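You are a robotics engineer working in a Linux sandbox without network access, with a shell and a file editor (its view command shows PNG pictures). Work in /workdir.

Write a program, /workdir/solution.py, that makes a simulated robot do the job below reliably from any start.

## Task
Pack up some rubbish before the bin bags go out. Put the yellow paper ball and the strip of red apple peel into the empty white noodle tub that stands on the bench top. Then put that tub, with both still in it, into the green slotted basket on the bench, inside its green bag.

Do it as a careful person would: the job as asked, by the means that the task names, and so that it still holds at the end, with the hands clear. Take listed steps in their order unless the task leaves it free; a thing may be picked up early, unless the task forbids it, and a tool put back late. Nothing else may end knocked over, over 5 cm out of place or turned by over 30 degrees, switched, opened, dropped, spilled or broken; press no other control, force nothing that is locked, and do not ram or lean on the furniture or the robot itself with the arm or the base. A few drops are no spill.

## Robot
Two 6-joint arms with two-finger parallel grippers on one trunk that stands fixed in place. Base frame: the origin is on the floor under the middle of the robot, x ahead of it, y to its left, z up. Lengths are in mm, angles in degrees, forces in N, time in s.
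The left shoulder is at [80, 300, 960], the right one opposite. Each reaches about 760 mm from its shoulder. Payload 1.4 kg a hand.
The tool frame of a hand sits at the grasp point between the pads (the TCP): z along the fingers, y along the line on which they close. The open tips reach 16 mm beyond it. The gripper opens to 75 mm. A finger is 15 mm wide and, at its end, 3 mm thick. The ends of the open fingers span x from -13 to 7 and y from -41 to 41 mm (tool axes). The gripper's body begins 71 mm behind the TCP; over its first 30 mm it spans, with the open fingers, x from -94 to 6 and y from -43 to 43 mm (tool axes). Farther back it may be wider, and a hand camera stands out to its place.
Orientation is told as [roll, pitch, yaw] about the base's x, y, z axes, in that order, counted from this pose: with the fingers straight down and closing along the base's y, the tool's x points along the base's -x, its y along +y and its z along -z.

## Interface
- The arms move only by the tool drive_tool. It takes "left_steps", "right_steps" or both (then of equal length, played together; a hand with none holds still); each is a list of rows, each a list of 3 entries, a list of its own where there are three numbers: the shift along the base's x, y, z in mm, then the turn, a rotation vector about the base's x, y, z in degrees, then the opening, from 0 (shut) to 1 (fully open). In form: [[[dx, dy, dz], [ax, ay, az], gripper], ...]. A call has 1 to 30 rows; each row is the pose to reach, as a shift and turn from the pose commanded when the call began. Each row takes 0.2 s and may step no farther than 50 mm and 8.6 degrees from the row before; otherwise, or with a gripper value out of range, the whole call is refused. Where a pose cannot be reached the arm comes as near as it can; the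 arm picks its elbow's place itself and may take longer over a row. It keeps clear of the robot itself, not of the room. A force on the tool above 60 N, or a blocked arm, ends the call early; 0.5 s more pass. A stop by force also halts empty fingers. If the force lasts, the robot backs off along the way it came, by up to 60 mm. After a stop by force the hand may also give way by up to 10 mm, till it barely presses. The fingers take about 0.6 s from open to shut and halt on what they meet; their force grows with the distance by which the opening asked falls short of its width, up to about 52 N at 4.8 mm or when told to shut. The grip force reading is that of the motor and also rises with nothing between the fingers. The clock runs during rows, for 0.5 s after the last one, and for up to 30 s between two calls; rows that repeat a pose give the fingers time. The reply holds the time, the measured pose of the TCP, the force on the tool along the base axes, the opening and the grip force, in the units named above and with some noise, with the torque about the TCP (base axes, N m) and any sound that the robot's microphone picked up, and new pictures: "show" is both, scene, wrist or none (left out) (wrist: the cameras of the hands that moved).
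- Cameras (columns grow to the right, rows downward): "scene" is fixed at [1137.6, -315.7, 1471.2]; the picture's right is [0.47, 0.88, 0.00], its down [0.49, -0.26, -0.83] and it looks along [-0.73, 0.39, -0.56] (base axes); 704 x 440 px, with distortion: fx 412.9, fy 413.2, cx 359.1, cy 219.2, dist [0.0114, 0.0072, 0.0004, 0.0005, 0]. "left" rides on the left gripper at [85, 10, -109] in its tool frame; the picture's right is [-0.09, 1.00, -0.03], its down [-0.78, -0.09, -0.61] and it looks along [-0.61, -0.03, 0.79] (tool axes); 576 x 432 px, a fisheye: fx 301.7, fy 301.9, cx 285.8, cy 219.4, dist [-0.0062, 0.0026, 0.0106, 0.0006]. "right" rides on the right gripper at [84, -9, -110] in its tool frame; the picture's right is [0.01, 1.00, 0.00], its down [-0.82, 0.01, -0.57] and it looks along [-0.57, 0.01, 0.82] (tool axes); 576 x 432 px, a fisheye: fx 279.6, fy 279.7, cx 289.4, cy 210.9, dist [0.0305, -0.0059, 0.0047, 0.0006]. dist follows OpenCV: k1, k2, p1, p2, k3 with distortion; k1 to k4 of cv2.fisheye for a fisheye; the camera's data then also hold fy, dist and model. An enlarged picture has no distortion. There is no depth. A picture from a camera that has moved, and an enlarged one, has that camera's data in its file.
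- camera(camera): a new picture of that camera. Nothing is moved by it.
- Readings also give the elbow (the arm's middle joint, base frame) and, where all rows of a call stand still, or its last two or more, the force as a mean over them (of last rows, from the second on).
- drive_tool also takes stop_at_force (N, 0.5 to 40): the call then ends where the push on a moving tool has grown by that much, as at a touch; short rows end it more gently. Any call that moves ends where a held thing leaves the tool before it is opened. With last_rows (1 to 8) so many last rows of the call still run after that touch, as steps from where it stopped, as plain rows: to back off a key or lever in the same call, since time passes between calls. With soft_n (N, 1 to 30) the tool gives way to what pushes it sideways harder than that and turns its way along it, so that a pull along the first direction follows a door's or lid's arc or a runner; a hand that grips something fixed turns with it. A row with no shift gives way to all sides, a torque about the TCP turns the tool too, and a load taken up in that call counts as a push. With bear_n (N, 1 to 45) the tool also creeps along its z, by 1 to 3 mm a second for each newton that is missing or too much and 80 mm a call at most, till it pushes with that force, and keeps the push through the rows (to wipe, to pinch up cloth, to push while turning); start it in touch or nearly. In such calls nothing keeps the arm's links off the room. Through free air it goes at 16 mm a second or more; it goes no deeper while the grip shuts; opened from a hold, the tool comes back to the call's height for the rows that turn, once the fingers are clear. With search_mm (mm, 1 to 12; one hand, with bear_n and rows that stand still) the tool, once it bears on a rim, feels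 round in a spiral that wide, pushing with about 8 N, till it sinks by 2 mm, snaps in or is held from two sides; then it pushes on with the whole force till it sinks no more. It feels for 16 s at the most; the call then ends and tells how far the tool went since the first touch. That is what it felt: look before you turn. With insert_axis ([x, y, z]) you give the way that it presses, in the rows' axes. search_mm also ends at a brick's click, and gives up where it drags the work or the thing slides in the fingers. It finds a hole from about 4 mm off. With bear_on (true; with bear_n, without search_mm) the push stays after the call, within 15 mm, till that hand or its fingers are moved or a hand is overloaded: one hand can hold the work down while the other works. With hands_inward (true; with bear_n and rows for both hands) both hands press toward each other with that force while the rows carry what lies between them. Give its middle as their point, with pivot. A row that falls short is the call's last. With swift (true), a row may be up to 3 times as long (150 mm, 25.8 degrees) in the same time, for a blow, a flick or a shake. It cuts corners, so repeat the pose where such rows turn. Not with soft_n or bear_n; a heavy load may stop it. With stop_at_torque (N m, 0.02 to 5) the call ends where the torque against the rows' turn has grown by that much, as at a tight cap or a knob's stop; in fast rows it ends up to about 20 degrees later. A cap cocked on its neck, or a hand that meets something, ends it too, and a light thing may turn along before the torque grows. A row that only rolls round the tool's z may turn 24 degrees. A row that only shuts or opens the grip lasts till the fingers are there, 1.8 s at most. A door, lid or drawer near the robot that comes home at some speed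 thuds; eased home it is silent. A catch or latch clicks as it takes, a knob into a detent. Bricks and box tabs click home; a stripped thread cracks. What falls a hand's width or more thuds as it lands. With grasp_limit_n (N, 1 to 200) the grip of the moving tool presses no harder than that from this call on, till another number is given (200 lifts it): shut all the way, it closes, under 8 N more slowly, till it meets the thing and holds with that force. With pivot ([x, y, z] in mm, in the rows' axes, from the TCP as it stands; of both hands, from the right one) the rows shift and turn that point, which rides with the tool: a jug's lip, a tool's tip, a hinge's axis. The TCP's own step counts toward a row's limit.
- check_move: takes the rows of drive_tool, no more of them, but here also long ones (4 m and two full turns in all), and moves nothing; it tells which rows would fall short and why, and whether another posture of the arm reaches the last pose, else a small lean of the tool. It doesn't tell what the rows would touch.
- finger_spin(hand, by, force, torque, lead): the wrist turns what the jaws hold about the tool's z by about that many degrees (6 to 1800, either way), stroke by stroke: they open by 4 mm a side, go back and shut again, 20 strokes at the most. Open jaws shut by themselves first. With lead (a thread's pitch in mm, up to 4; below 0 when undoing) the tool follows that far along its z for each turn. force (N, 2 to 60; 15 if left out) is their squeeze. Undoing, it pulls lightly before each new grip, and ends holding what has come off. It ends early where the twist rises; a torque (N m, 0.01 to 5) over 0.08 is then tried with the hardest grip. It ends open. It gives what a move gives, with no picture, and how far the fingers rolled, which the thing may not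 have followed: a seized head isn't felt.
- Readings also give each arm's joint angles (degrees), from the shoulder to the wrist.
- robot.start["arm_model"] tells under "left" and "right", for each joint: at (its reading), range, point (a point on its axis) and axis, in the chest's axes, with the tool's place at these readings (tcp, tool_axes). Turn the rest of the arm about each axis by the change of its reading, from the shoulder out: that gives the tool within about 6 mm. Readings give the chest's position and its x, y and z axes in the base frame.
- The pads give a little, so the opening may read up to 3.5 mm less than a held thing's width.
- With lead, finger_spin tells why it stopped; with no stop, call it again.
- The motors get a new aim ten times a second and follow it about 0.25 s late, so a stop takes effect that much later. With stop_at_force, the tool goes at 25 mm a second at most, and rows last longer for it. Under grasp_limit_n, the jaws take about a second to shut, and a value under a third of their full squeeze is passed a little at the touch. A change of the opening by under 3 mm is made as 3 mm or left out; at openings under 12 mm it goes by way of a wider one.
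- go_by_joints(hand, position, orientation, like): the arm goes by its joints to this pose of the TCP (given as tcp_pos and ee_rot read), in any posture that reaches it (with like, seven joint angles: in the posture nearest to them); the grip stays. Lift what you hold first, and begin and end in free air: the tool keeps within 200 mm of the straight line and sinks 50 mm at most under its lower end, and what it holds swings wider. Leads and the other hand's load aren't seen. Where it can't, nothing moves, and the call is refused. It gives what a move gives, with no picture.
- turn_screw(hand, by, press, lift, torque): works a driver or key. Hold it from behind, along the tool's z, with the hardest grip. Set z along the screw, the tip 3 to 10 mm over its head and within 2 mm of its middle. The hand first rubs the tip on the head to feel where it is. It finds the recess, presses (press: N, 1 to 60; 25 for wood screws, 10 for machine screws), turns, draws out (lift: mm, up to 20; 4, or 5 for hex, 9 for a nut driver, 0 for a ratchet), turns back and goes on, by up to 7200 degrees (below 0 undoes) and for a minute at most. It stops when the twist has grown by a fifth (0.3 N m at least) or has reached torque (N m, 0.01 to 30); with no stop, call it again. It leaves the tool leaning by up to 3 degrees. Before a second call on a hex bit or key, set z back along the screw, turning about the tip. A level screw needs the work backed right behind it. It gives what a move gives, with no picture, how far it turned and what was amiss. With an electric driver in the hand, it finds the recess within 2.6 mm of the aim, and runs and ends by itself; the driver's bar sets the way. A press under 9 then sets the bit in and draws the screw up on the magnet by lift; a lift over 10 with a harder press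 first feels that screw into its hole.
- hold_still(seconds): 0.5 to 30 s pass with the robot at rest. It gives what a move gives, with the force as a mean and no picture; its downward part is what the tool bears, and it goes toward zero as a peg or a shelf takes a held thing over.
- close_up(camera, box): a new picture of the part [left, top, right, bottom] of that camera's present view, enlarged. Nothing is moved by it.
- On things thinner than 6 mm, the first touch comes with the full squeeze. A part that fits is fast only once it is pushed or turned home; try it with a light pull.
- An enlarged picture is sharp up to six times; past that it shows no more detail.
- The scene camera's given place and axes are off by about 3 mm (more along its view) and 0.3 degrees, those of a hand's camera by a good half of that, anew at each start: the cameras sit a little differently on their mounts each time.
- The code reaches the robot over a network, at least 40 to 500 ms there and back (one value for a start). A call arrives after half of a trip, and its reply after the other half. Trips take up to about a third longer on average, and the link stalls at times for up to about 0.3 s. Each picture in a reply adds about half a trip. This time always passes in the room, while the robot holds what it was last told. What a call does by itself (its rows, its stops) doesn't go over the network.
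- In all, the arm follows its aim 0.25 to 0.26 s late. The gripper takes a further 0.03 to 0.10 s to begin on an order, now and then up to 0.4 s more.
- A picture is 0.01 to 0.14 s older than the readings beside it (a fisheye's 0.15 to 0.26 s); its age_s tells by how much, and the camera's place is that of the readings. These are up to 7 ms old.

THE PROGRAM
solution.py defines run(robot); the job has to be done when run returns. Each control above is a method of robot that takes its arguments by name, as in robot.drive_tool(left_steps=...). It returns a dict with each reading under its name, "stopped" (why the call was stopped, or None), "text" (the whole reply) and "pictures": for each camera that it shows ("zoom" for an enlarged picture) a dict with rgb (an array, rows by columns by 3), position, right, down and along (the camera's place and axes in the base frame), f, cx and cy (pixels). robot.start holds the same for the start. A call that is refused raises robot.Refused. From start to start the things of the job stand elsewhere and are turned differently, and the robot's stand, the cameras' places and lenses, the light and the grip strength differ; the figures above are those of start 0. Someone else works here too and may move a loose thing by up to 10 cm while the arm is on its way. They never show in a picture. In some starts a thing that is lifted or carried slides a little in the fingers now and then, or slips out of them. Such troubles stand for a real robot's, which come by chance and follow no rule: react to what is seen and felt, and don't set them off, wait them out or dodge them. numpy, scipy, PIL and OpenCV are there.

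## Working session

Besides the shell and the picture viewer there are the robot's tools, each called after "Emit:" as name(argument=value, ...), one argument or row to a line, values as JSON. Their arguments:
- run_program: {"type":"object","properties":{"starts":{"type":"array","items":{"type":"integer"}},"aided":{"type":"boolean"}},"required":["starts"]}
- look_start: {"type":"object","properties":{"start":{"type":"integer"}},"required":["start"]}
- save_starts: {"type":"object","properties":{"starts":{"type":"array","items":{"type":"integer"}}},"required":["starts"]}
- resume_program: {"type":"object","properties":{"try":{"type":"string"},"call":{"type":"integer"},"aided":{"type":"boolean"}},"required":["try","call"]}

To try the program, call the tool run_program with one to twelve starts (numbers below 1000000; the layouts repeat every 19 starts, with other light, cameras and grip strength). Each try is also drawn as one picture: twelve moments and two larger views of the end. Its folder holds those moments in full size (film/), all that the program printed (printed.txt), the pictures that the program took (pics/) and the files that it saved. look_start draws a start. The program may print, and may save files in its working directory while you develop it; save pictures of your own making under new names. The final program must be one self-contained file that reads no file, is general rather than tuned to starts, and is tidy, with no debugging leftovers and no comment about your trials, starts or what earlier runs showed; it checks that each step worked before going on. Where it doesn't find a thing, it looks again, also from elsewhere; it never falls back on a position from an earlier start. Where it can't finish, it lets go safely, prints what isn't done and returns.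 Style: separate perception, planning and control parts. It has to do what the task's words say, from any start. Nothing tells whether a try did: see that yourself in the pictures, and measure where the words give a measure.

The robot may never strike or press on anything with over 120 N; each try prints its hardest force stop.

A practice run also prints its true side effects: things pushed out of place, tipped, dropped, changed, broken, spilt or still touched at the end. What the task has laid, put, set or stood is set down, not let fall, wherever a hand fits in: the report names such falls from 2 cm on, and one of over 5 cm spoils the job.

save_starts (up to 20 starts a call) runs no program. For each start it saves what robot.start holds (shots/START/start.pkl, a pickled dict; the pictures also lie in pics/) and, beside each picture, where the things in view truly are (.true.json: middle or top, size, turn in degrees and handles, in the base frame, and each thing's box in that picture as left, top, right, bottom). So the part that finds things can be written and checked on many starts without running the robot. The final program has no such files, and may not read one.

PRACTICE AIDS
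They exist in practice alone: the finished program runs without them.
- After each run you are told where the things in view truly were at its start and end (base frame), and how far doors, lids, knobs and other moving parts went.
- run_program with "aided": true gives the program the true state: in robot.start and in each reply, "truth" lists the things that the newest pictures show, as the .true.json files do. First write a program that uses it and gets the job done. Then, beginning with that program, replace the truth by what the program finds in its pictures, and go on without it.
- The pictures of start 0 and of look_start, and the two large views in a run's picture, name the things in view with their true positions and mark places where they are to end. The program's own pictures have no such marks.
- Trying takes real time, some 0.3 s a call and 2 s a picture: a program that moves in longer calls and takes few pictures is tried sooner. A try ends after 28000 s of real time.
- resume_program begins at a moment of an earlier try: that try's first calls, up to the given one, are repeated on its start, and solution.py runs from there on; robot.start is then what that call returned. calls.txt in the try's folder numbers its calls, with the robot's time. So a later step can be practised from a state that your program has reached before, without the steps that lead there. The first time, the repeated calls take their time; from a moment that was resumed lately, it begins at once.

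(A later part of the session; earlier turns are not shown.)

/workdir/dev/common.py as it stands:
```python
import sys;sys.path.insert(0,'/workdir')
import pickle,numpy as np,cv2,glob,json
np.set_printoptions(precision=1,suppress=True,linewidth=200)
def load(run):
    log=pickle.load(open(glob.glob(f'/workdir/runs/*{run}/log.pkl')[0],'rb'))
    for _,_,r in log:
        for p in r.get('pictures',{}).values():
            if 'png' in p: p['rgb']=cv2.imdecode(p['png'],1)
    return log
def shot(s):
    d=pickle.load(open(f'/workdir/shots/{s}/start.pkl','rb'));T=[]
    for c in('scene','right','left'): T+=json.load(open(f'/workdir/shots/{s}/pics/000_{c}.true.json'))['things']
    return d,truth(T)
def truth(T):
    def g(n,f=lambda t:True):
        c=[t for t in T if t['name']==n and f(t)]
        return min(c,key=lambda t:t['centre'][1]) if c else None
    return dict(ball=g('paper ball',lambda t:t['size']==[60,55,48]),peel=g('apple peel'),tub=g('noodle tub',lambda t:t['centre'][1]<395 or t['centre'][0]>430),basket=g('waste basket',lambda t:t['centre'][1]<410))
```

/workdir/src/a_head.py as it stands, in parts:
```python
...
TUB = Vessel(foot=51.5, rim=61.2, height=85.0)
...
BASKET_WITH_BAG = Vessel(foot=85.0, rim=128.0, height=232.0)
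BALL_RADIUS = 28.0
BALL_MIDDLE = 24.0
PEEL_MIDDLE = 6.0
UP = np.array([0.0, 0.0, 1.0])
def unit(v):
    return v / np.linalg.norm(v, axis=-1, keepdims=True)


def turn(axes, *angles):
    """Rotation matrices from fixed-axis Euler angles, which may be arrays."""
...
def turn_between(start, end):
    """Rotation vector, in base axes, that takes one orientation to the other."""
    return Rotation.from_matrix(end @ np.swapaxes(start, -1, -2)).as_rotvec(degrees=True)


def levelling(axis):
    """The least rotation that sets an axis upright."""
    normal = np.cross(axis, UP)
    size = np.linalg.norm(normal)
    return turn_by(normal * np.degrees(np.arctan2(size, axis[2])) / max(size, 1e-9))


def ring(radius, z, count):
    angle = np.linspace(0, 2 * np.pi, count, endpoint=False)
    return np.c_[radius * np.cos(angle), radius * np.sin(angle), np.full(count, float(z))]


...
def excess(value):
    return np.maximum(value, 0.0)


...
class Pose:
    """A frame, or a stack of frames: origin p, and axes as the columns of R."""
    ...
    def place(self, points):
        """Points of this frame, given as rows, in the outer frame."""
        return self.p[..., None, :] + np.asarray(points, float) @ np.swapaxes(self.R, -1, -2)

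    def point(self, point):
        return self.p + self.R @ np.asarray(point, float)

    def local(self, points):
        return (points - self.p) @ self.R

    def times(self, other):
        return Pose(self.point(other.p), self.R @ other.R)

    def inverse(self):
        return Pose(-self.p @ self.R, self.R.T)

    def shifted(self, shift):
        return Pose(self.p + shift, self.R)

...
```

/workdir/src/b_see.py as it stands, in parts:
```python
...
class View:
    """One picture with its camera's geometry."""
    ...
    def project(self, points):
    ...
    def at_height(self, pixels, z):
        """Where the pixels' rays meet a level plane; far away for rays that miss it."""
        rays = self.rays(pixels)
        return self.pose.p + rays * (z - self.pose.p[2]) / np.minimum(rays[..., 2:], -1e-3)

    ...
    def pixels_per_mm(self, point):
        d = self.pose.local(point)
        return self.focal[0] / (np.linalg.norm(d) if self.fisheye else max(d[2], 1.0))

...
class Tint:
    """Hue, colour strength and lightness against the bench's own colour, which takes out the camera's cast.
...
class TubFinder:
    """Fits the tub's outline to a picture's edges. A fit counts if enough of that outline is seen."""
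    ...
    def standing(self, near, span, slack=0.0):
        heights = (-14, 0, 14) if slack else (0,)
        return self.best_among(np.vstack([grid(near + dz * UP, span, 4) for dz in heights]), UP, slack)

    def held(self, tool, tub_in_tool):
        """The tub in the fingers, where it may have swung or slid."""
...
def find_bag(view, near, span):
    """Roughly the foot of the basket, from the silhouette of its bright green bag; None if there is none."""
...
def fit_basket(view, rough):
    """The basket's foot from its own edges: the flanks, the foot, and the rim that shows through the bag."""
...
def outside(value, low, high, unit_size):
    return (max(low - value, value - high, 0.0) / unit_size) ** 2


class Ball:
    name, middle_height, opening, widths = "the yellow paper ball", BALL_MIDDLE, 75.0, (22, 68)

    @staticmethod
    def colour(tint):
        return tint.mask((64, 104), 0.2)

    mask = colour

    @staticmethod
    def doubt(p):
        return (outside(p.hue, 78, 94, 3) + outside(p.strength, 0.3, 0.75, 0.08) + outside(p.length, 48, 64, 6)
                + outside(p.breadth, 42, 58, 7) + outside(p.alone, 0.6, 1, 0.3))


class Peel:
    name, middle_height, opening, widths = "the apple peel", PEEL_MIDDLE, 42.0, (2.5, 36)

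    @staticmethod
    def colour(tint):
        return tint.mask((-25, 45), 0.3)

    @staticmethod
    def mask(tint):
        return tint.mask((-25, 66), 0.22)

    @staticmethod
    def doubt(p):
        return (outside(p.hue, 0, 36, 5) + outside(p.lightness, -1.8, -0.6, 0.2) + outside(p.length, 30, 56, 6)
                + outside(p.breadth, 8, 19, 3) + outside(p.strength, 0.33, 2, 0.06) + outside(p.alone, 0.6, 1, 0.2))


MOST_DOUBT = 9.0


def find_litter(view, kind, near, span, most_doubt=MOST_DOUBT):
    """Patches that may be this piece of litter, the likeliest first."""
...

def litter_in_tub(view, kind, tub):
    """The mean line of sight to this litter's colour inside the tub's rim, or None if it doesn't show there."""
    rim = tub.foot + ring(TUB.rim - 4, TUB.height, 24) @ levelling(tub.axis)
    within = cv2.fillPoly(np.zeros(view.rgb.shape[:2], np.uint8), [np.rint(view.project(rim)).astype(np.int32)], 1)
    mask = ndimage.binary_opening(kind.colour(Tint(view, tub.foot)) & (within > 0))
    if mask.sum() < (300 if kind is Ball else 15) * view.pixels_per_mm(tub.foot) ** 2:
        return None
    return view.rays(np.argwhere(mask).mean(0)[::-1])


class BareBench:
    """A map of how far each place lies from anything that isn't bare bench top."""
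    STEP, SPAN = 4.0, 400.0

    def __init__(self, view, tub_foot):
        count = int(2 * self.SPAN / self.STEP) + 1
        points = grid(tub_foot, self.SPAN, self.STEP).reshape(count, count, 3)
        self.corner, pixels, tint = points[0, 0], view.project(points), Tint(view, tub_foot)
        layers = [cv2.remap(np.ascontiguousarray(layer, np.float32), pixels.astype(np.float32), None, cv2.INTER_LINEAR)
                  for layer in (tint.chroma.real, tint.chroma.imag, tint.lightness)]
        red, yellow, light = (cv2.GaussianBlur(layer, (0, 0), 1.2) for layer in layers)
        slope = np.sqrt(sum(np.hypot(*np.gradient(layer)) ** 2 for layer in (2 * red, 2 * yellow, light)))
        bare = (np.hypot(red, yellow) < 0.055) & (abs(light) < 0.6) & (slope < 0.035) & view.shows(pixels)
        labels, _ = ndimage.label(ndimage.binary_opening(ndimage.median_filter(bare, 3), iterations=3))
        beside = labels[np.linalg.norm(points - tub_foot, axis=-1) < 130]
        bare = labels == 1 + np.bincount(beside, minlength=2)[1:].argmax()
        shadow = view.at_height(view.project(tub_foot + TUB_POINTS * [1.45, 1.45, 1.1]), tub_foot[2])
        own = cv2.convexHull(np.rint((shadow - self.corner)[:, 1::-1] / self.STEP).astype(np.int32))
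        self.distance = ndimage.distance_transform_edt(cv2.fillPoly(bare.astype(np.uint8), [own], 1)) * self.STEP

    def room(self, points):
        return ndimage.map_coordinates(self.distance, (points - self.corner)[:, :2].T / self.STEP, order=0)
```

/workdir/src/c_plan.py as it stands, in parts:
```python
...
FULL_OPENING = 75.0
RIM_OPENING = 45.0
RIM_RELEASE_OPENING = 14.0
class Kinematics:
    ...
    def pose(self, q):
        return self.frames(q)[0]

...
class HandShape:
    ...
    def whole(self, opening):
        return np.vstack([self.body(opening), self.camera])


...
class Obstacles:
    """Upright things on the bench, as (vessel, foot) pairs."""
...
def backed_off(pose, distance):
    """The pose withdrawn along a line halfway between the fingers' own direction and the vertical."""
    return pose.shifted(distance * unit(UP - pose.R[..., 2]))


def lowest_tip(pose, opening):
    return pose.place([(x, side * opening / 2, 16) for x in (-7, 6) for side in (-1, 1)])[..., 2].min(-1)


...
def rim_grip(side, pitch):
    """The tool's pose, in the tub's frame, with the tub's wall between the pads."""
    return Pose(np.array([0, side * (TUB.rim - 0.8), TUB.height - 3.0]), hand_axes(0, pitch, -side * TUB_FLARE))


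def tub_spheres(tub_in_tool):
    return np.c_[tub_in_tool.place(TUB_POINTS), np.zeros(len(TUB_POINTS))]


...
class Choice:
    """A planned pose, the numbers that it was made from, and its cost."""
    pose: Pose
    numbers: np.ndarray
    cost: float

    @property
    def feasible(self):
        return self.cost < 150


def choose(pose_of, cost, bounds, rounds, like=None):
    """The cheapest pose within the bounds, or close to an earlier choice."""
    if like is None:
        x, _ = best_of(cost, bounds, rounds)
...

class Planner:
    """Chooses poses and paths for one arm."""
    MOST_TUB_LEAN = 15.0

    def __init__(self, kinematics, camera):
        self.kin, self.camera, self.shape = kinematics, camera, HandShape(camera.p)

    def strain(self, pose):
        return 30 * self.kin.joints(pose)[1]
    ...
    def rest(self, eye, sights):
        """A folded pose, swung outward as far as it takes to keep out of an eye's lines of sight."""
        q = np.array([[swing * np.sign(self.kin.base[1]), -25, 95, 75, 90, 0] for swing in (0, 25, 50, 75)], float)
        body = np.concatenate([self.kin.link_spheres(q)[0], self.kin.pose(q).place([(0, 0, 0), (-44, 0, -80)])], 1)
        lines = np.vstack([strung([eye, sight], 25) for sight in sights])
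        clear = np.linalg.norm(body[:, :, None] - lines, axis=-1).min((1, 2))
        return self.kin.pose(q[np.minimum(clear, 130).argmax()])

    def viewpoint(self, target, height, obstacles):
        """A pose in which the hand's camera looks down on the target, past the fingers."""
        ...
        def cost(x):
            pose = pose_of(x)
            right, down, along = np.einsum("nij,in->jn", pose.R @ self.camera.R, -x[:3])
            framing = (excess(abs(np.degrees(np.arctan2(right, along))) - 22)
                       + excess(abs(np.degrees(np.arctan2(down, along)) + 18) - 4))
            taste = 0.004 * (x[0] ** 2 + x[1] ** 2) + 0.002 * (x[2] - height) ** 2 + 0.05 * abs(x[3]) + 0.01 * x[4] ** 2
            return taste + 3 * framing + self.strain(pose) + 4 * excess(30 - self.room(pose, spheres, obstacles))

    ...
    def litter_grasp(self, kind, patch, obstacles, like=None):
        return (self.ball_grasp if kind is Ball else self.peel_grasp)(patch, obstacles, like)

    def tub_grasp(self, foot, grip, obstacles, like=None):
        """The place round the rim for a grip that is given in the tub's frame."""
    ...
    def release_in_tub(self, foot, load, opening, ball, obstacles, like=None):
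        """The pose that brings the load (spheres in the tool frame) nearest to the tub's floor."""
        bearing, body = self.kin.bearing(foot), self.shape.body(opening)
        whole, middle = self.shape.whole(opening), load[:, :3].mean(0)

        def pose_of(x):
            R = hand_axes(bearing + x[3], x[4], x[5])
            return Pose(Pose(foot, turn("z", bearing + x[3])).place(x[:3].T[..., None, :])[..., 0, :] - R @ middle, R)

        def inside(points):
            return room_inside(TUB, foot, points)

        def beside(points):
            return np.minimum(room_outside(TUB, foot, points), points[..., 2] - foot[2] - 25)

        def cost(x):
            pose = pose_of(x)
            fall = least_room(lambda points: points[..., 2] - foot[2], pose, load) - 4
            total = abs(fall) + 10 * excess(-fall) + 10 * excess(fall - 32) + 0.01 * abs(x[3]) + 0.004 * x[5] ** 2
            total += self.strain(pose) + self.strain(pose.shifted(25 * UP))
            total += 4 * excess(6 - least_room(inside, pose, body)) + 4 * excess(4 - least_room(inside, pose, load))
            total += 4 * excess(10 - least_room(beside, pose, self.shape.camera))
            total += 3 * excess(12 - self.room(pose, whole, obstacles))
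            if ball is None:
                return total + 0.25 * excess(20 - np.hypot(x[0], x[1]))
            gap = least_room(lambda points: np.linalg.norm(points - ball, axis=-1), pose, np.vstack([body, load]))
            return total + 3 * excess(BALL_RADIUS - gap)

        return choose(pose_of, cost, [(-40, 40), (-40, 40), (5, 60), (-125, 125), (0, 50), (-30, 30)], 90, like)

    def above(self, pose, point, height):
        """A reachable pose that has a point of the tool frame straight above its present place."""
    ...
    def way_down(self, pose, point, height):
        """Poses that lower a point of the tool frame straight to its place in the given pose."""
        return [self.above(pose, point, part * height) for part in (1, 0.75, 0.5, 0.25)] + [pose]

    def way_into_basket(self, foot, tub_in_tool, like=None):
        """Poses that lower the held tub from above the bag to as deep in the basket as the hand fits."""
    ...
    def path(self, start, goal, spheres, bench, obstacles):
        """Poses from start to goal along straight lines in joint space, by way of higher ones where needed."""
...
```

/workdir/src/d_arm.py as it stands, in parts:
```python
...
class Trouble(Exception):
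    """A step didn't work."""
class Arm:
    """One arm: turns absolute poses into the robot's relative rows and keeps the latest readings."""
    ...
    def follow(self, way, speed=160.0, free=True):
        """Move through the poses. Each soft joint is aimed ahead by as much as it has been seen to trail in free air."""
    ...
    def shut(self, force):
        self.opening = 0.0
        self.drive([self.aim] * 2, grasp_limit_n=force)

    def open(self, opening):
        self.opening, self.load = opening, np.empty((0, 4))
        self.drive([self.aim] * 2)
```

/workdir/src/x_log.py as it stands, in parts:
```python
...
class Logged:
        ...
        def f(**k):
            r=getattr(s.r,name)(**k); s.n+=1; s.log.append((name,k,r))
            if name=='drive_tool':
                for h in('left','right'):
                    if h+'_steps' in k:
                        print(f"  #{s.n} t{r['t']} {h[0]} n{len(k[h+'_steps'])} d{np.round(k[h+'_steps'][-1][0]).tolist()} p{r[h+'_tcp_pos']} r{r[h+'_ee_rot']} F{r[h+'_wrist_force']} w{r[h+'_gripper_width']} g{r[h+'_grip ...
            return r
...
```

```bash
cd /workdir && python - <<'E'
def sub(path,a,b,count=1):
    s=open(path).read(); assert a in s,(path,a); open(path,'w').write(s.replace(a,b,count))
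p='src/c_plan.py'
sub(p,'''            taste = 0.004 * (x[0] ** 2 + x[1] ** 2) + 0.002 * (x[2] - height) ** 2 + 0.05 * abs(x[3]) + 0.01 * x[4] ** 2
''','''            taste = 0.002 * (x[0] ** 2 + x[1] ** 2 + (x[2] - height) ** 2) + 0.08 * abs(x[3]) + 0.01 * x[4] ** 2
''')
sub(p,'''                return total + 0.25 * excess(20 - np.hypot(x[0], x[1]))
''','''                return total + 0.5 * excess(18 - abs((pose.point(middle) - foot) @ turn("z", bearing)[:, 1]))
''')
sub(p,'''        return choose(pose_of, cost, [(-40, 40), (-40, 40), (5, 60), (-125, 125), (0, 50), (-30, 30)], 90, like)
''','''        sectors = [None] if like else [(-125, -15), (-15, 15), (15, 125)]
        return cheapest(choose(pose_of, cost, [(-30, 40), (-40, 40), (10, 60), yaws, (5, 50), (-30, 30)], 60, like)
                        for yaws in sectors)
''')
sub(p,'''class Planner:''','''def cheapest(choices):
    return min(choices, key=lambda choice: choice.cost)


class Planner:''')
sub(p,'''        """The pose that brings the load (spheres in the tool frame) nearest to the tub's floor."""''','''        """The pose that brings the load (spheres in the tool frame) nearest to the tub's floor.

        It goes beside the ball if that is in already, else to one side, to leave room for what follows.
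        """''')
p='src/b_see.py'
sub(p,'''        return (outside(p.hue, 0, 36, 5) + outside(p.lightness, -1.8, -0.6, 0.2) + outside(p.length, 30, 56, 6)
                + outside(p.breadth, 8, 19, 3) + outside(p.strength, 0.33, 2, 0.06) + outside(p.alone, 0.6, 1, 0.2))''','''        return (outside(p.hue, 0, 42, 6) + outside(p.lightness, -2.2, -0.6, 0.2) + outside(p.length, 26, 48, 6)
                + outside(p.breadth, 7, 14, 2.5) + outside(p.strength, 0.4, 2, 0.06) + outside(p.alone, 0.55, 1, 0.2))''')
s=open(p).read()
i=s.index('def litter_in_tub');j=s.index('class BareBench')
s=s[:i]+'''def litter_in_tub(view, kind, foot):
    """Where this litter lies in the standing tub, or None if its colour doesn't show within the rim."""
    rim = view.project(foot + ring(TUB.rim - 4, TUB.height, 24))
    within = cv2.fillPoly(np.zeros(view.rgb.shape[:2], np.uint8), [np.rint(rim).astype(np.int32)], 1)
    mask = ndimage.binary_opening(kind.colour(Tint(view, foot)) & (within > 0))
    if mask.sum() < kind.least_area * view.pixels_per_mm(foot) ** 2:
        return None
    return view.at_height(np.argwhere(mask).mean(0)[::-1], foot[2] + 4 + kind.middle_height)


'''+s[j:]
s=s.replace('''name, middle_height, opening, widths = "the yellow paper ball", BALL_MIDDLE, 75.0, (22, 68)''','''name, middle_height, least_area = "the yellow paper ball", BALL_MIDDLE, 400
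    opening, held_widths = 75.0, (22, 68)''')
s=s.replace('''name, middle_height, opening, widths = "the apple peel", PEEL_MIDDLE, 42.0, (2.5, 36)''','''name, middle_height, least_area = "the apple peel", PEEL_MIDDLE, 20
    opening, held_widths = 42.0, (2.5, 36)''')
s=s.replace('''    @property
    def middle(self):
        return self.foot + self.axis * TUB.height * 0.7
''','''    @property
    def sure(self):
        return self.share > 0.5

    def foot_on(self, bench, view):
        """The foot's place if the tub stands on a bench of known height."""
        return view.at_height(view.project(self.foot + 60 * self.axis), bench + 60) - 60 * UP
''')
s+='''

class Overview:
    """Finds things with the fixed camera. Its methods give None where they find nothing."""
    WORK_MIDDLE, WORK_SPAN = np.array([540.0, 20.0, 760.0]), 420

    def __init__(self, robot):
        self.robot, self.view = robot, View(robot.start["pictures"]["scene"])
        self.bench, self.heights = self.WORK_MIDDLE[2], []

    @property
    def middle(self):
        return np.r_[self.WORK_MIDDLE[:2], self.bench]

    def look(self):
        self.view = View(self.robot.camera(camera="scene")["pictures"]["scene"])

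    def close_up(self, point, radius):
        half = np.minimum(radius * self.view.pixels_per_mm(point) / self.view.size[1], 0.5) * self.view.size
        centre = np.clip(self.view.project(point), half, self.view.size - half)
        box = np.rint(np.r_[centre - half, centre + half]).astype(int).tolist()
        return View(self.robot.close_up(camera="scene", box=box)["pictures"]["zoom"])

    def tub(self):
        rough = TubFinder(self.view, self.middle).standing(self.middle, 320).foot_on(self.bench, self.view)
        view = self.close_up(rough + TUB.height / 2 * UP, 90)
        seen = TubFinder(view, rough).standing(rough, 28)
        if not seen.sure or abs(seen.foot[2] - self.bench) > 40:
            return None
        return seen.foot_on(self.bench, view) if self.heights else seen.foot

    def agree_with_hand(self, own, by_hand):
        """Take the bench's height from the point of the line of sight to the tub that is nearest to a hand's finding."""
        sight = unit(own + 60 * UP - self.view.pose.p)
        nearest = own + sight * ((by_hand - own) @ sight)
        if np.linalg.norm(nearest - by_hand) < 25:
            self.heights += [nearest[2]]
        self.heights += [by_hand[2]]
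        self.bench = np.mean(self.heights)

    def basket(self):
        rough = find_bag(self.view, self.middle, self.WORK_SPAN)
        return None if rough is None else self.basket_near(rough)

    def basket_near(self, place):
        view = self.close_up(place + 120 * UP, 190)
        bag = find_bag(view, np.r_[place[:2], self.bench], 120)
        return None if bag is None else (bag + fit_basket(view, bag)) / 2

    def litter(self, kind):
        found = []
        for rough in find_litter(self.view, kind, self.middle + kind.middle_height * UP, self.WORK_SPAN + 80, 16)[:3]:
            found += find_litter(self.close_up(rough.middle, 85), kind, rough.middle, 50)
            if found and found[-1].doubt < 2:
                break
        return min(found, key=lambda patch: patch.doubt, default=None)
'''
open(p,'w').write(s)
E
cat > src/e_task.py <<'E'


class Job:
    """The steps of the task. Each one looks before it acts, checks its outcome and raises Trouble if that is wrong."""
    MOST_TROUBLES = 10
    LITTER_FORCE, TUB_FORCE = 10, 20

    def __init__(self, robot):
        self.overview = Overview(robot)
        self.left, self.right = self.arms = Arm(robot, "left"), Arm(robot, "right")
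        self.tub = self.basket = self.busy = self.taken_from = None
        self.bench_as_read = {}
        self.in_tub = {}
        self.tub_in_basket = False

    # Moving about

    def obstacles(self, with_tub=True):
        solids = [(BASKET_WITH_BAG, self.basket), (TUB, self.tub if with_tub else None)]
        return Obstacles([solid for solid in solids if solid[1] is not None])

    def on_bench(self, arm, place, height=0.0):
        """The place at a height above the bench, as this arm reads the bench's height."""
        return np.r_[place[:2], self.bench_as_read.get(arm, self.overview.bench) + height]

    def travel(self, arm, goal, with_tub=True, speed=160.0):
        if self.busy not in (None, arm):
            self.park(self.busy)
        self.busy = arm
        spheres = np.vstack([arm.plan.shape.whole(arm.opening), arm.load])
        arm.follow(arm.plan.path(arm.pose, goal, spheres, self.overview.bench, self.obstacles(with_tub)), speed)

    def rise(self, arm, height):
        missing = self.overview.bench + height - arm.pose.p[2]
        if missing > 10:
            arm.follow(arm.plan.way_down(arm.pose, np.zeros(3), missing)[-2::-1], 100)

    def park(self, arm):
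        sights = [self.overview.middle] + [foot + 100 * UP for _, foot in self.obstacles().solids]
        self.travel(arm, arm.plan.rest(self.overview.view.pose.p, sights))
        self.busy = None

    # Looking

    def prepare(self):
        """Lift the left hand from beside the basket, then survey the bench."""
        self.basket = find_bag(self.overview.view, self.overview.middle, self.overview.WORK_SPAN)
        self.left.open(0.0)
        self.rise(self.left, 290)
        self.park(self.left)

    def survey(self):
        self.overview.look()
        self.tub = self.overview.tub()
        self.basket = self.overview.basket()
        print("survey", self.tub, self.basket)  # DEBUG
        if self.tub is None:
            raise Trouble("the tub wasn't found")
        if self.basket is None:
            raise Trouble("the basket wasn't found")

    def sight_tub(self, arm):
        """Find the tub with the hand's camera. As it stands upright, it also tells how the hand is really turned."""
        view, near = arm.look(), self.on_bench(arm, self.tub)
        finder = TubFinder(view, near)
        seen = finder.standing(near, 36, 7)
        if seen.share < 0.65:
            seen = max(seen, finder.standing(near, 124, 7), key=lambda fit: fit.share)
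        print("sight", arm.side, seen.foot, seen.axis * 57.3, round(seen.share, 2))  # DEBUG
        if not seen.sure:
            raise Trouble("the tub isn't where it was")
        righting = Pose(arm.pose.p, levelling(seen.axis)).times(Pose(-arm.pose.p, np.eye(3)))
        arm.kin.skew, view.pose = righting.R @ arm.kin.skew, righting.times(view.pose)
        self.tub = righting.point(seen.foot)
        self.bench_as_read[arm] = self.tub[2]
        print("   foot", self.tub, "skew", turn_between(np.eye(3), arm.kin.skew))  # DEBUG
        return view

    def inspect_tub(self, arm):
        """Look into the tub from above and note what lies in it."""
        arm.opening = FULL_OPENING
        for _ in range(3):
            aimed_at = self.on_bench(arm, self.tub)
            self.travel(arm, arm.plan.viewpoint(aimed_at, 280, self.obstacles()).pose)
            view = self.sight_tub(arm)
            if np.linalg.norm(self.tub - aimed_at) < 35:
                break
        places = {kind: litter_in_tub(view, kind, self.tub) for kind in LITTER}
        self.in_tub = {kind: place for kind, place in places.items() if place is not None}
        print("in tub", self.in_tub)  # DEBUG

    def sight_litter(self, arm, kind, near, span):
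        found = find_litter(arm.look(), kind, self.on_bench(arm, near, kind.middle_height), span, 14)
        print("sight", kind.name, found[:2])  # DEBUG
        if not found:
            raise Trouble(f"{kind.name} isn't where it was")
        return found[0]

    def locate(self, kind):
        self.overview.look()
        patch = self.overview.litter(kind)
        if patch is None and self.busy:
            self.park(self.busy)
            return self.locate(kind)
        if patch is None:
            raise Trouble(f"{kind.name} wasn't found")
        print("locate", patch)  # DEBUG
        return patch

    # The litter

    def pick_up(self, kind):
        patch = self.locate(kind)
        for arm in (self.right, self.left):
            patch.middle = self.on_bench(arm, patch.middle, kind.middle_height)
            grasp = arm.plan.litter_grasp(kind, patch, self.obstacles())
            if grasp.feasible:
                break
        arm.opening = kind.opening
        for _ in range(3):
            print("grasp", grasp.numbers, grasp.cost)  # DEBUG
            if not grasp.feasible:
                raise Trouble(f"{kind.name} is out of reach")
            self.travel(arm, backed_off(grasp.pose, 100))
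            for next_height in (45, 0):
                before, patch = patch, self.sight_litter(arm, kind, patch.middle, 150)
                if kind.moved(before, patch):
                    grasp = arm.plan.litter_grasp(kind, patch, self.obstacles())
                    break
                grasp = arm.plan.litter_grasp(kind, patch, self.obstacles(), grasp)
                if next_height:
                    arm.follow([backed_off(grasp.pose, next_height)], 100)
            else:
                self.close_on(arm, kind, grasp.pose, patch)
                return arm
        raise Trouble(f"{kind.name} keeps moving")

    def touch_bench(self, arm, pose):
        """Go down till the fingertips rest lightly on the bench, which shows as the hand staying above its aim."""
        way = [backed_off(pose, 20), pose]
        for depth in (6, 12, 18, 24):
            arm.follow(way + [pose.shifted(-depth * UP)], 45, free=False)
            way = []
            print("touch", depth, arm.pose.p - pose.p)  # DEBUG
            if arm.pose.p[2] - (pose.p[2] - depth) > 4.5:
                break
        self.bench_as_read[arm] = lowest_tip(arm.pose, arm.opening)

    def close_on(self, arm, kind, pose, patch):
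        if kind is Peel:
            self.touch_bench(arm, pose)
        else:
            arm.follow([backed_off(pose, 32), pose], 60)
        patch = self.sight_litter(arm, kind, patch.middle, 60)
        print("in tool", arm.pose.local(patch.middle))  # DEBUG
        if abs(arm.pose.local(patch.middle)[1]) > kind.opening / 2:
            raise Trouble(f"{kind.name} isn't between the fingers")
        arm.shut(self.LITTER_FORCE)
        arm.load, self.taken_from = kind.load(arm.pose, patch), arm.pose
        self.check_hold(arm, kind)
        arm.follow([backed_off(pose, 100)], 100)
        self.check_hold(arm, kind)

    @staticmethod
    def check_hold(arm, kind):
        if not kind.held_widths[0] < arm.width < kind.held_widths[1]:
            raise Trouble(f"{kind.name} isn't in the fingers")

    def put_in_tub(self, arm, kind):
        opening, middle, release = min(arm.width + 10, FULL_OPENING), arm.load[:, :3].mean(0), None
        ball = self.in_tub[Ball] - self.tub if Ball in self.in_tub else None

        def planned(like):
            foot = self.on_bench(arm, self.tub)
            choice = arm.plan.release_in_tub(foot, arm.load, opening, None if ball is None else foot + ball,
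                                             self.obstacles(with_tub=False), like)
            print("release", choice.numbers, choice.cost)  # DEBUG
            return choice, arm.plan.way_down(choice.pose, middle, foot[2] + 135 - choice.pose.point(middle)[2])

        for _ in range(3):
            release, way = planned(None)
            if not release.feasible:
                raise Trouble("the tub is out of reach")
            self.travel(arm, way[0])
            before = self.tub
            self.sight_tub(arm)
            if np.linalg.norm(self.tub - before) < 30:
                break
        release, way = planned(release)
        self.check_hold(arm, kind)
        arm.follow(way, 70, free=False)
        print("release lag", arm.pose.p - release.pose.p)  # DEBUG
        arm.open(opening)
        arm.follow(way[-2::-1], 100)

    # The tub

    def take_tub(self, arm, grip, grasp):
        arm.opening = RIM_OPENING
        self.travel(arm, arm.plan.above(grasp.pose, np.zeros(3), 90))
        for heights in ((35,), (24, 0)):
            before = self.tub
            self.sight_tub(arm)
            if np.linalg.norm(self.tub - before) > 35:
                raise Trouble("the tub has been moved")
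            grasp = arm.plan.tub_grasp(self.tub, grip, self.obstacles(with_tub=False), grasp)
            arm.follow([backed_off(grasp.pose, height) for height in heights], 70)
        print("grasp lag", arm.pose.p - grasp.pose.p, grasp.cost)  # DEBUG
        arm.shut(self.TUB_FORCE)
        arm.load, self.taken_from = tub_spheres(grip.inverse()), arm.pose
        self.check_hold(arm, TubWall)
        arm.follow([arm.plan.above(grasp.pose, np.zeros(3), 40)], 70)
        return self.sight_held_tub(arm, grip.inverse())

    def sight_held_tub(self, arm, tub_in_tool):
        """How the tub sits in the fingers now."""
        self.check_hold(arm, TubWall)
        expected = arm.pose.times(tub_in_tool)
        seen = TubFinder(arm.look(), expected.p).held(arm.pose, tub_in_tool)
        print("held", seen.foot - expected.p, (seen.axis - expected.R[:, 2]) * 57.3, round(seen.share, 2))  # DEBUG
        if seen.sure:
            tub_in_tool = arm.pose.inverse().times(Pose(seen.foot, levelling(seen.axis).T))
        arm.load = tub_spheres(tub_in_tool)
        return tub_in_tool

    def put_tub_in_basket(self):
        arm = self.left
        if self.busy:
            self.park(self.busy)
        self.survey()
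        for pitch in (19, 28):
            options = [(grip, arm.plan.tub_grasp(self.on_bench(arm, self.tub), grip, self.obstacles(with_tub=False)))
                       for grip in (rim_grip(1, pitch), rim_grip(-1, pitch))]
            grip, grasp = min(options, key=lambda option: option[1].cost)
            if grasp.feasible:
                break
        else:
            raise Trouble("the tub is out of reach")
        tub_in_tool = self.take_tub(arm, grip, grasp)
        way, end = arm.plan.way_into_basket(self.basket, tub_in_tool)
        self.travel(arm, way[0], with_tub=False, speed=110)
        tub_in_tool = self.sight_held_tub(arm, tub_in_tool)
        again = self.overview.basket_near(self.basket)
        print("basket", self.basket, again)  # DEBUG
        way, end = arm.plan.way_into_basket(self.basket, tub_in_tool, end)
        print("end", end.numbers, end.cost)  # DEBUG
        arm.follow(way, 50, free=False)
        print("end lag", arm.pose.p - end.pose.p)  # DEBUG
        arm.open(RIM_RELEASE_OPENING)
        arm.follow(way[-2::-1], 80, free=False)
        arm.opening = FULL_OPENING
        self.tub = None
        self.travel(arm, arm.plan.viewpoint(self.basket + 80 * UP, 330, self.obstacles()).pose)
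        arm.look()
        self.tub_in_basket = True
        self.park(arm)
        self.overview.close_up(self.basket + 120 * UP, 190)  # DEBUG

    # The whole

    def recover(self):
        arm = self.busy
        if arm is None:
            return
        arm.open(min(arm.width + 10, FULL_OPENING) if len(arm.load) else arm.opening)
        self.rise(arm, 140)
        self.park(arm)

    def carry_out(self):
        self.survey()
        own = self.tub
        self.inspect_tub(self.right)
        self.overview.agree_with_hand(own, self.tub)
        print("bench", self.overview.bench)  # DEBUG
        for kind in LITTER:
            if kind not in self.in_tub:
                arm = self.pick_up(kind)
                self.put_in_tub(arm, kind)
                self.inspect_tub(arm)
                if kind not in self.in_tub:
                    raise Trouble(f"{kind.name} doesn't show in the tub")
        self.put_tub_in_basket()


def run(robot):
    job = Job(robot)
    job.prepare()
    for _ in range(4):
        try:
            job.carry_out()
            return
        except Trouble as trouble:
            print("TROUBLE", trouble)
            job.recover()
E
python - <<'E'
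def sub(path,a,b,count=1):
    s=open(path).read(); assert a in s,(path,a); open(path,'w').write(s.replace(a,b,count))
p='/workdir/src/b_see.py'
sub(p,'''outside(p.alone, 0.6, 1, 0.3))
''','''outside(p.alone, 0.6, 1, 0.3))

    @staticmethod
    def moved(before, after):
        return np.linalg.norm(after.middle - before.middle) > 35

    @staticmethod
    def load(tool, patch):
        """Spheres, in the tool frame, that stand for it once the fingers have closed on it."""
        return np.r_[tool.local(patch.middle) * [1, 0, 1], BALL_RADIUS][None]
''')
sub(p,'''outside(p.alone, 0.55, 1, 0.2))
''','''outside(p.alone, 0.55, 1, 0.2))

    @staticmethod
    def moved(before, after):
        return Ball.moved(before, after) or abs((after.heading - before.heading + 90) % 180 - 90) > 25

    @staticmethod
    def load(tool, patch):
        along = unit(np.cross(tool.R[:, 1], UP))
        return np.c_[tool.local(patch.middle + np.outer([-18, 0, 18], along)) * [1, 0, 1], np.full(3, 7.0)]


class TubWall:
    name, held_widths = "the tub", (1.0, 14)
''')
sub(p,'''MOST_DOUBT = 9.0
''','''LITTER = (Ball, Peel)
MOST_DOUBT = 9.0
''')
E
cd /workdir; sh dev/build.sh
cat > dev/build.sh <<'E'
cd /workdir
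if [ "$1" = final ]; then cat src/a_head.py src/b_see.py src/c_plan.py src/d_arm.py src/e_task.py | grep -v '# DEBUG$' > solution.py
else cat src/a_head.py src/b_see.py src/c_plan.py src/d_arm.py src/e_task.py src/x_log.py > solution.py; fi
python -m pyflakes solution.py 2>/dev/null; python -c "import solution"
E
sh dev/build.sh; python - <<'E'
import sys;sys.path.insert(0,'/workdir/dev')
from common import *
import solution as S,time
for s in range(60):
    d,T=shot(s);v=S.View(d['pictures']['scene']);m=S.Overview.WORK_MIDDLE;b=T['tub']['foot_top_z'][0]
    t=time.time();f=S.TubFinder(v,m).standing(m,320);e=f.foot_on(b,v)[:2]-T['tub']['centre'][:2]
    g=S.find_bag(v,m,420);eb=None if g is None else g[:2]-T['basket']['centre'][:2]
    if np.linalg.norm(e)>15 or eb is None or np.linalg.norm(eb)>30: print(s,e,f.share,eb,time.time()-t)
E
```

```text
(no output)
```

Emit:
run_program(
  starts=[61,62,63,64],
  aided=true,
)

```text
start 61: the program ran to its end; ended at 130 s after 68 calls; force stops 0; side effects: none; picture: runs/008_start61/film.png
truly, at the start (base frame, mm): paper ball middle [627.0, 28.0, 790.0], turned -177.0 degrees; noodle tub middle [406.0, 191.0, 809.0], turned -147.0 degrees; apple peel middle [468.0, -16.0, 772.0], turned 168.0 degrees; waste basket middle [529.0, 376.0, 872.0], turned 46.0 degrees; green basket's bag middle [528.0, 376.0, 905.0]; green basket's bag drawstring middle [529.0, 385.0, 907.0]; black bin's bag middle [335.0, 601.0, 912.0]; black waste bin middle [333.0, 605.0, 886.0], turned 46.0 degrees; black bin's bag drawstring middle [336.0, 604.0, 935.0]; outer folded bag strip middle [689.0, 224.0, 778.0], its own corners [[572.0, 189.0, 767.0], [659.0, 106.0, 767.0], [733.0, 184.0, 767.0], [646.0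, 267.0, 767.0]], 37% lying open; bin bag roll middle [703.0, 239.0, 785.0], turned -44.0 degrees; inner folded bag strip middle [702.0, 239.0, 783.0], its own corners [[647.0, 267.0, 767.0], [733.0, 184.0, 767.0], [748.0, 199.0, 768.0], [661.0, 282.0, 768.0]], 15% lying open
truly, at the end (base frame, mm): paper ball middle [438.0, 207.0, 794.0], turned -178.0 degrees; noodle tub middle [422.0, 197.0, 809.0], turned -133.0 degrees; apple peel middle [397.0, 177.0, 776.0], turned -69.0 degrees; waste basket middle [529.0, 376.0, 872.0], turned 46.0 degrees; green basket's bag middle [528.0, 377.0, 905.0]; green basket's bag drawstring middle [529.0, 386.0, 907.0]; black bin's bag drawstring middle [336.0, 604.0, 935.0]; black bin's bag middle [335.0, 601.0, 912.0]; black waste bin middle [333.0, 605.0, 886.0], turned 46.0 degrees

start 62: the program ran to its end; ended at 157 s after 68 calls; force stops 0; side effects: none; picture: runs/008_start62/film.png
truly, at the start (base frame, mm): paper ball middle [574.0, -15.0, 789.0], turned 139.0 degrees; noodle tub middle [403.0, 118.0, 807.0], turned -176.0 degrees; apple peel middle [469.0, 5.0, 770.0], turned -69.0 degrees; waste basket middle [510.0, 340.0, 870.0], turned 42.0 degrees; green basket's bag middle [509.0, 341.0, 903.0]; green basket's bag drawstring middle [511.0, 350.0, 904.0]; black bin's bag middle [334.0, 580.0, 910.0]; black waste bin middle [332.0, 584.0, 885.0], turned 42.0 degrees; black bin's bag drawstring middle [335.0, 583.0, 934.0]; noodle tub middle [334.0, 577.0, 814.0], turned 82.0 degrees; outer folded bag strip middle [658.0, 177.0, 777.0], its own corners [[539.0, 151.0, 765.0], [619.0, 62.0, 765.0], [698.0, 133.0, 765.0], [618.0, 222.0, 765.0]], 37% lying open; bin bag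 roll middle [673.0, 190.0, 784.0], turned -48.0 degrees; inner folded bag strip middle [672.0, 190.0, 781.0], its own corners [[619.0, 223.0, 765.0], [699.0, 134.0, 765.0], [715.0, 148.0, 766.0], [635.0, 237.0, 766.0]], 15% lying open; waste basket middle [617.0, 596.0, 870.0], turned 42.0 degrees
truly, at the end (base frame, mm): paper ball middle [504.0, 348.0, 815.0], turned -69.0 degrees; noodle tub middle [517.0, 338.0, 834.0], turned -134.0 degrees; apple peel middle [528.0, 362.0, 788.0], turned -14.0 degrees; waste basket middle [512.0, 341.0, 870.0], turned 40.0 degrees; green basket's bag drawstring middle [514.0, 339.0, 918.0]; green basket's bag middle [509.0, 340.0, 889.0]; black bin's bag drawstring middle [335.0, 583.0, 934.0]; black bin's bag middle [334.0, 580.0, 910.0]; black waste bin middle [332.0, 584.0, 885.0], turned 42.0 degrees; noodle tub middle [334.0, 577.0, 814.0], turned 82.0 degrees
truly, parts that move: spray bottle trigger turns from 0 (shut) to 20 (open) degrees: -0 at the start, -0 to -0 on the way, -0 at the end

start 63: the program ran to its end; ended at 166 s after 84 calls; force stops 0; side effects: none; picture: runs/008_start63/film.png
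truly, at the start (base frame, mm): paper ball middle [670.0, -171.0, 791.0], turned 0.0 degrees; noodle tub middle [494.0, 68.0, 810.0], turned 87.0 degrees; apple peel middle [612.0, -99.0, 772.0], turned -32.0 degrees; waste basket middle [585.0, 315.0, 872.0], turned 43.0 degrees; black bin's bag middle [403.0, 550.0, 912.0]; black waste bin middle [400.0, 555.0, 887.0], turned 43.0 degrees; black bin's bag drawstring middle [403.0, 553.0, 936.0]; green basket's bag middle [584.0, 316.0, 906.0]; green basket's bag drawstring middle [585.0, 325.0, 908.0]
truly, at the end (base frame, mm): paper ball middle [562.0, 326.0, 816.0], turned 118.0 degrees; noodle tub middle [580.0, 321.0, 833.0], turned 134.0 degrees; apple peel middle [594.0, 346.0, 789.0], turned 163.0 degrees; waste basket middle [583.0, 320.0, 872.0], turned 44.0 degrees; black bin's bag drawstring middle [403.0, 553.0, 936.0]; black bin's bag middle [403.0, 550.0, 912.0]; green basket's bag drawstring middle [575.0, 326.0, 922.0]; black waste bin middle [400.0, 555.0, 887.0], turned 43.0 degrees; green basket's bag middle [581.0, 320.0, 891.0]
truly, parts that move: spray bottle trigger turns from 0 (shut) to 20 (open) degrees: -0 at the start, -0 to -0 on the way, -0 at the end

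start 64: the program ran to its end; ended at 157 s after 82 calls; force stops 0; side effects: paper ball is still touched; noodle tub is still touched; picture: runs/008_start64/film.png
truly, at the start (base frame, mm): paper ball middle [639.0, -25.0, 775.0], turned 34.0 degrees; noodle tub middle [484.0, -17.0, 794.0], turned 58.0 degrees; apple peel middle [598.0, -210.0, 757.0], turned -144.0 degrees; waste basket middle [528.0, 300.0, 857.0], turned 49.0 degrees; black bin's bag middle [322.0, 514.0, 897.0]; black waste bin middle [319.0, 518.0, 871.0], turned 49.0 degrees; black bin's bag drawstring middle [322.0, 517.0, 920.0]; green basket's bag middle [526.0, 300.0, 890.0]; green basket's bag drawstring middle [527.0, 309.0, 893.0]; waste basket middle [599.0, 568.0, 857.0], turned 49.0 degrees; outer folded bag strip middle [696.0, 158.0, 763.0], its own corners [[581.0, 116.0, 752.0], [673.0, 38.0, 752.0], [742.0, 119.0, 752.0], [651.0, 197.0, 752.0]], 37% lying open; bin bag roll middle [709.0, 173.0, 770.0], turned -41.0 degrees; inner folded bag strip middle [709.0, 173.0, 768.0], its own corners [[651.0, 198.0, 752.0], [743.0, 120.0, 752.0], [757.0, 136.0, 753.0], [665.0, 214.0, 753.0]], 15% lying open
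truly, at the end (base frame, mm): paper ball middle [285.0, -302.0, 1120.0], turned 86.0 degrees; noodle tub middle [264.0, -306.0, 1130.0], turned 102.0 degrees; apple peel middle [598.0, -210.0, 757.0], turned -144.0 degrees; waste basket middle [528.0, 300.0, 857.0], turned 49.0 degrees; black bin's bag drawstring middle [322.0, 517.0, 920.0]; black bin's bag middle [322.0, 514.0, 897.0]; green basket's bag drawstring middle [527.0, 309.0, 893.0]; green basket's bag middle [526.0, 300.0, 890.0]; black waste bin middle [319.0, 518.0, 871.0], turned 49.0 degrees
```

```bash
cd /workdir && cat > dev/out.py <<'E'
from common import *
import re
run=sys.argv[1];lo,hi=(int(sys.argv[2]),int(sys.argv[3])) if len(sys.argv)>3 else (0,9999)
n=0
for l in open(glob.glob(f'runs/*{run}/out.txt')[0]):
    m=re.match(r'  #(\d+)',l)
    if m: n=int(m[1])
    l=re.sub(r'np\.float\d+\(([^)]*)\)',r'\1',l.rstrip());l=re.sub(r'(\d\.\d\d)\d+',r'\1',l).replace('array','').replace(', ',',')
    l=re.sub(r'(middle|heading|length|breadth|strength|lightness|alone|doubt)=',lambda m:m[1][:2],l)
    if m: l=re.sub(r'(\d)\.\d([,\]])',r'\1\2',l)
    if lo<=n<=hi: print(l[:330])
E
python dev/out.py 008_start64 0 45; echo; python dev/out.py 008_start61 30 60
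```

```text
  #1 t1.4 l n2 d[0,0,0] p[305,299,884] r[0,0,-0] F[-0,0,-0] w0.0 g36.0
  #2 t4.2 l n11 d[-1,-0,171] p[304,299,1052] r[0,-10,-0] F[3,-0,0] w0.0 g36.2
  #3 t6.4 l n7 d[-25,-0,62] p[277,300,1115] r[-0,-35,0] F[3,0,4] w0.0 g35.7
survey [482.5 -14.5 747.4] [532.2 290.  760. ]
  #7 t11.3 r n14 d[140,283,33] p[536,-19,920] r[20,17,-59] F[-6,-2,-0] w75.0 g0.0
sight right [482.2 -15.3 755.3] [-1.5  4.  57.1] 0.84
   foot [478.   -3.9 757.4] skew [4.  1.5 0. ]
in tub {}
bench 752.55
locate Patch(mi([644.4,-30.9,776.6]),he113.95,le53.24,br48.14,hue=82.60,st0.43,li-0.05,al1.0,do0.00)
grasp [-0.1 39.5 -0.1] 5.98
  #11 t16.8 r n21 d[71,-30,-51] p[607,-46,869] r[-5,-38,28] F[-4,-2,0] w75.0 g0.1
sight the yellow paper ball [Patch(mi([623.7,-23.6,781.4]),he-150.73,le46.99,br42.23,hue=87.98,st0.38,li-0.18,al1.0,do0.04)]
  #13 t18.6 r n5 d[-2,17,-46] p[606,-31,826] r[-4,-35,29] F[-9,-6,-0] w75.0 g0.1
sight the yellow paper ball [Patch(mi([618.7,-29.5,781.4]),he-155.56,le44.75,br40.30,hue=88.60,st0.38,li-0.34,al0.87,do0.35)]
  #15 t20.7 r n7 d[11,-1,-42] p[616,-30,783] r[-3,-34,26] F[-8,-3,1] w75.0 g0.1
sight the yellow paper ball [Patch(mi([612.1,-37.5,781.4]),he-158.47,le41.53,br36.47,hue=89.10,st0.38,li-0.60,al0.62,do1.81)]
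in tool [ 6.5 -5.  -2. ]
  #17 t26.1 r n2 d[0,0,0] p[617,-29,783] r[-3,-34,26] F[-5,-2,-0] w0.0 g39.3
TROUBLE the yellow paper ball isn't in the fingers
  #18 t27.1 r n2 d[0,0,0] p[617,-29,783] r[-3,-34,26] F[-7,-4,0] w10.0 g0.0
  #19 t29.3 r n8 d[-1,-0,118] p[616,-31,887] r[-3,-39,26] F[9,3,0] w10.0 g0.0
  #20 t33.7 r n19 d[-340,-270,220] p[278,-300,1117] r[-0,-35,0] F[1,-0,3] w10.0 g0.2
survey [485.9 -17.6 752.6] [530.5 293.  752.6]
  #24 t39.2 r n17 d[261,279,-204] p[536,-26,915] r[19,12,-60] F[-9,-2,-1] w75.0 g0.0
sight right [485.2 -10.5 760.2] [-5.4  5.5 56.8] 0.84
   foot [470.7   4.  768. ] skew [ 9.5  7.  -0.1]
in tub {}
bench 757.70
locate Patch(mi([673.8,-19.1,781.7]),he123.00,le51.54,br46.19,hue=82.19,st0.43,li-0.05,al0.91,do0.00)
grasp [ 0.  45.5 -0.2] 9.32
  #28 t45.1 r n23 d[95,-14,-40] p[632,-37,883] r[-17,-46,37] F[-4,-2,1] w75.0 g0.0
sight the yellow paper ball [Patch(mi([631.4, -3.9,792. ]),he-143.20,le45.22,br43.98,hue=87.27,st0.38,li-0.22,al0.75,do0.30)]
grasp [ 5.1 37.7 -0.6] 5.44
  #30 t46.8 r n4 d[-33,15,8] p[602,-22,885] r[-15,-37,42] F[-0,-0,0] w75.0 g0.1
sight the yellow paper ball [Patch(mi([625.4, -5.5,792. ]),he-147.63,le44.35,br43.04,hue=86.28,st0.38,li-0.20,al0.95,do0.37)]
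  #32 t48.5 r n5 d[10,9,-52] p[608,-13,831] r[-13,-36,40] F[-13,-7,0] w75.0 g0.0
sight the yellow paper ball [Patch(mi([617.9,-20.3,792. ]),he-152.59,le39.77,br38.14,hue=87.17,st0.39,li-0.30,al0.87,do2.19)]
  #34 t50.9 r n8 d[7,-14,-41] p[613,-23,793] r[-12,-33,33] F[-8,-4,1] w75.0 g0.0
sight the yellow paper ball [Patch(mi([610.6,-37.3,792. ]),he-157.02,le35.57,br27.73,hue=87.89,st0.39,li-0.49,al0.75,do8.53)]
in tool [  8.1 -10.8  -4.2]
  #36 t56.3 r n2 d[0,0,0] p[613,-23,792] r[-12,-33,33] F[-7,-5,0] w0.7 g0.1
TROUBLE the yellow paper ball isn't in the fingers
  #37 t57.5 r n2 d[0,0,0] p[613,-23,792] r[-12,-33,33] F[-8,-3,1] w10.7 g0.0
  #38 t59.7 r n8 d[-2,-1,117] p[612,-26,894] r[-13,-38,35] F[13,8,1] w10.7 g0.0
  #39 t64.2 r n19 d[-338,-275,215] p[280,-301,1121] r[0,-35,-0] F[2,0,1] w10.7 g0.0
survey [489.6 -19.6 757.7] [534.8 285.8 757.7]
  #43 t71.7 r n26 d[214,334,-196] p[491,32,925] r[-17,26,126] F[-5,-9,-0] w74.5 g0.0
sight right [461.5  12.4 750.9] [ 7.9 -7.7 56.2] 0.84
   foot [485.8 -11.1 752.7] skew [ 1.8 -1.   0.1]
in tub {}
bench 755.29
locate Patch(mi([672.9,-17.6,779.3]),he123.03,le51.63,br46.39,hue=82.12,st0.44,li-0.06,al0.91,do0.00)
grasp [ 4.3 49.2 -2.9] 12.40

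  #30 t53.9 r n5 d[12,8,-54] p[460,-4,823] r[-9,-18,-6] F[0,1,1] w42.2 g0.0
sight the apple peel [Patch(mi([469.5,-13.2,764.9]),he170.56,le32.09,br11.90,hue=25.27,st0.61,li-0.85,al1.0,do0.00)]
  #32 t56.5 r n9 d[5,-9,-52] p[464,-12,784] r[-9,-17,-6] F[-5,-3,5] w41.8 g0.2
touch 6 [-0.1  0.2  8.1]
sight the apple peel [Patch(mi([459.8,-17.4,772.7]),he170.70,le24.72,br10.48,hue=31.13,st0.72,li-1.48,al0.87,do0.07)]
in tool [ 6.8 -6.   9.7]
  #34 t60.1 r n2 d[0,0,0] p[470,-4,781] r[-8,-17,-6] F[-2,-0,5] w11.0 g11.4
  #35 t62.1 r n7 d[-13,7,119] p[450,-10,875] r[-10,-16,-6] F[-5,-5,-2] w11.0 g11.1
release [-11.   -7.4  50.4  -3.8  46.4  -2.3] 30.88
  #36 t66.2 r n15 d[-22,204,23] p[430,192,909] r[-9,-40,56] F[1,4,1] w11.0 g11.1
sight right [431.2 216.1 763. ] [-0.5 -7.6 56.8] 0.74
   foot [430.  196.3 761.2] skew [ 2.3 -1.  -0. ]
release [-11.   -7.4  50.4  -3.8  46.4  -2.3] 30.88
  #38 t69.3 r n10 d[1,-13,-90] p[430,184,824] r[-4,-43,52] F[-0,1,2] w11.0 g10.8
release lag [ 0.5 -1.6  2.1]
  #39 t70.5 r n2 d[0,0,0] p[430,183,822] r[-4,-43,52] F[-2,-2,1] w21.3 g0.1
  #40 t72.5 r n7 d[0,4,101] p[430,184,901] r[-4,-43,52] F[0,1,-2] w21.3 g0.0
  #41 t77.2 r n20 d[-41,47,5] p[391,233,924] r[-33,9,149] F[-5,-15,-3] w74.5 g0.2
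sight right [434.  196.3 750. ] [ 0.9  5.6 57. ] 0.89
   foot [436.9 213.5 747.9] skew [ 7.9 -1.9 -0.1]
in tub {<class '<run_path>.Ball'>: ([444.9,213.5,775.9])}
TROUBLE the apple peel doesn't show in the tub
  #43 t78.6 r n2 d[0,0,0] p[391,233,924] r[-33,9,149] F[-3,-7,-1] w74.5 g0.0
  #44 t84.9 r n28 d[-112,-534,197] p[280,-300,1120] r[-0,-36,0] F[2,0,3] w74.5 g0.0
survey [415.  201.  760.7] [522.2 379.8 760.7]
  #48 t92.9 r n28 d[98,532,-210] p[376,230,911] r[-29,11,151] F[1,3,1] w74.5 g0.1
sight right [432.6 215.7 746.1] [ 4.2 -2.1 57.1] 0.77
   foot [444.6 209.8 751.4] skew [ 5.8 -6.2  0.3]
in tub {<class '<run_path>.Ball'>: ([453.9,209. ,779.4])}
bench 757.57
  #51 t99.7 r n28 d[-98,-532,210] p[278,-301,1118] r[-0,-35,-0] F[0,1,0] w74.5 g0.0
TROUBLE the apple peel wasn't found
survey [413.8 203.5 757.6] [522.5 382.5 757.6]
  #56 t107.7 r n28 d[89,535,-210] p[366,233,912] r[-30,7,150] F[-4,-15,-2] w74.5 g0.0
sight right [444.5 195.5 767.2] [-4.   4.5 57. ] 0.8
   foot [434.  207.1 759.5] skew [10.3 -2.2 -0.2]
in tub {<class '<run_path>.Ball'>: ([441.3,215.8,787.5])}
bench 758.72
  #59 t114.5 r n28 d[-88,-535,209] p[280,-300,1119] r[0,-35,-0] F[2,1,3] w74.5 g0.0
TROUBLE the apple peel wasn't found
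survey [414.2 202.5 758.7] [522.8 381.8 758.7]
```

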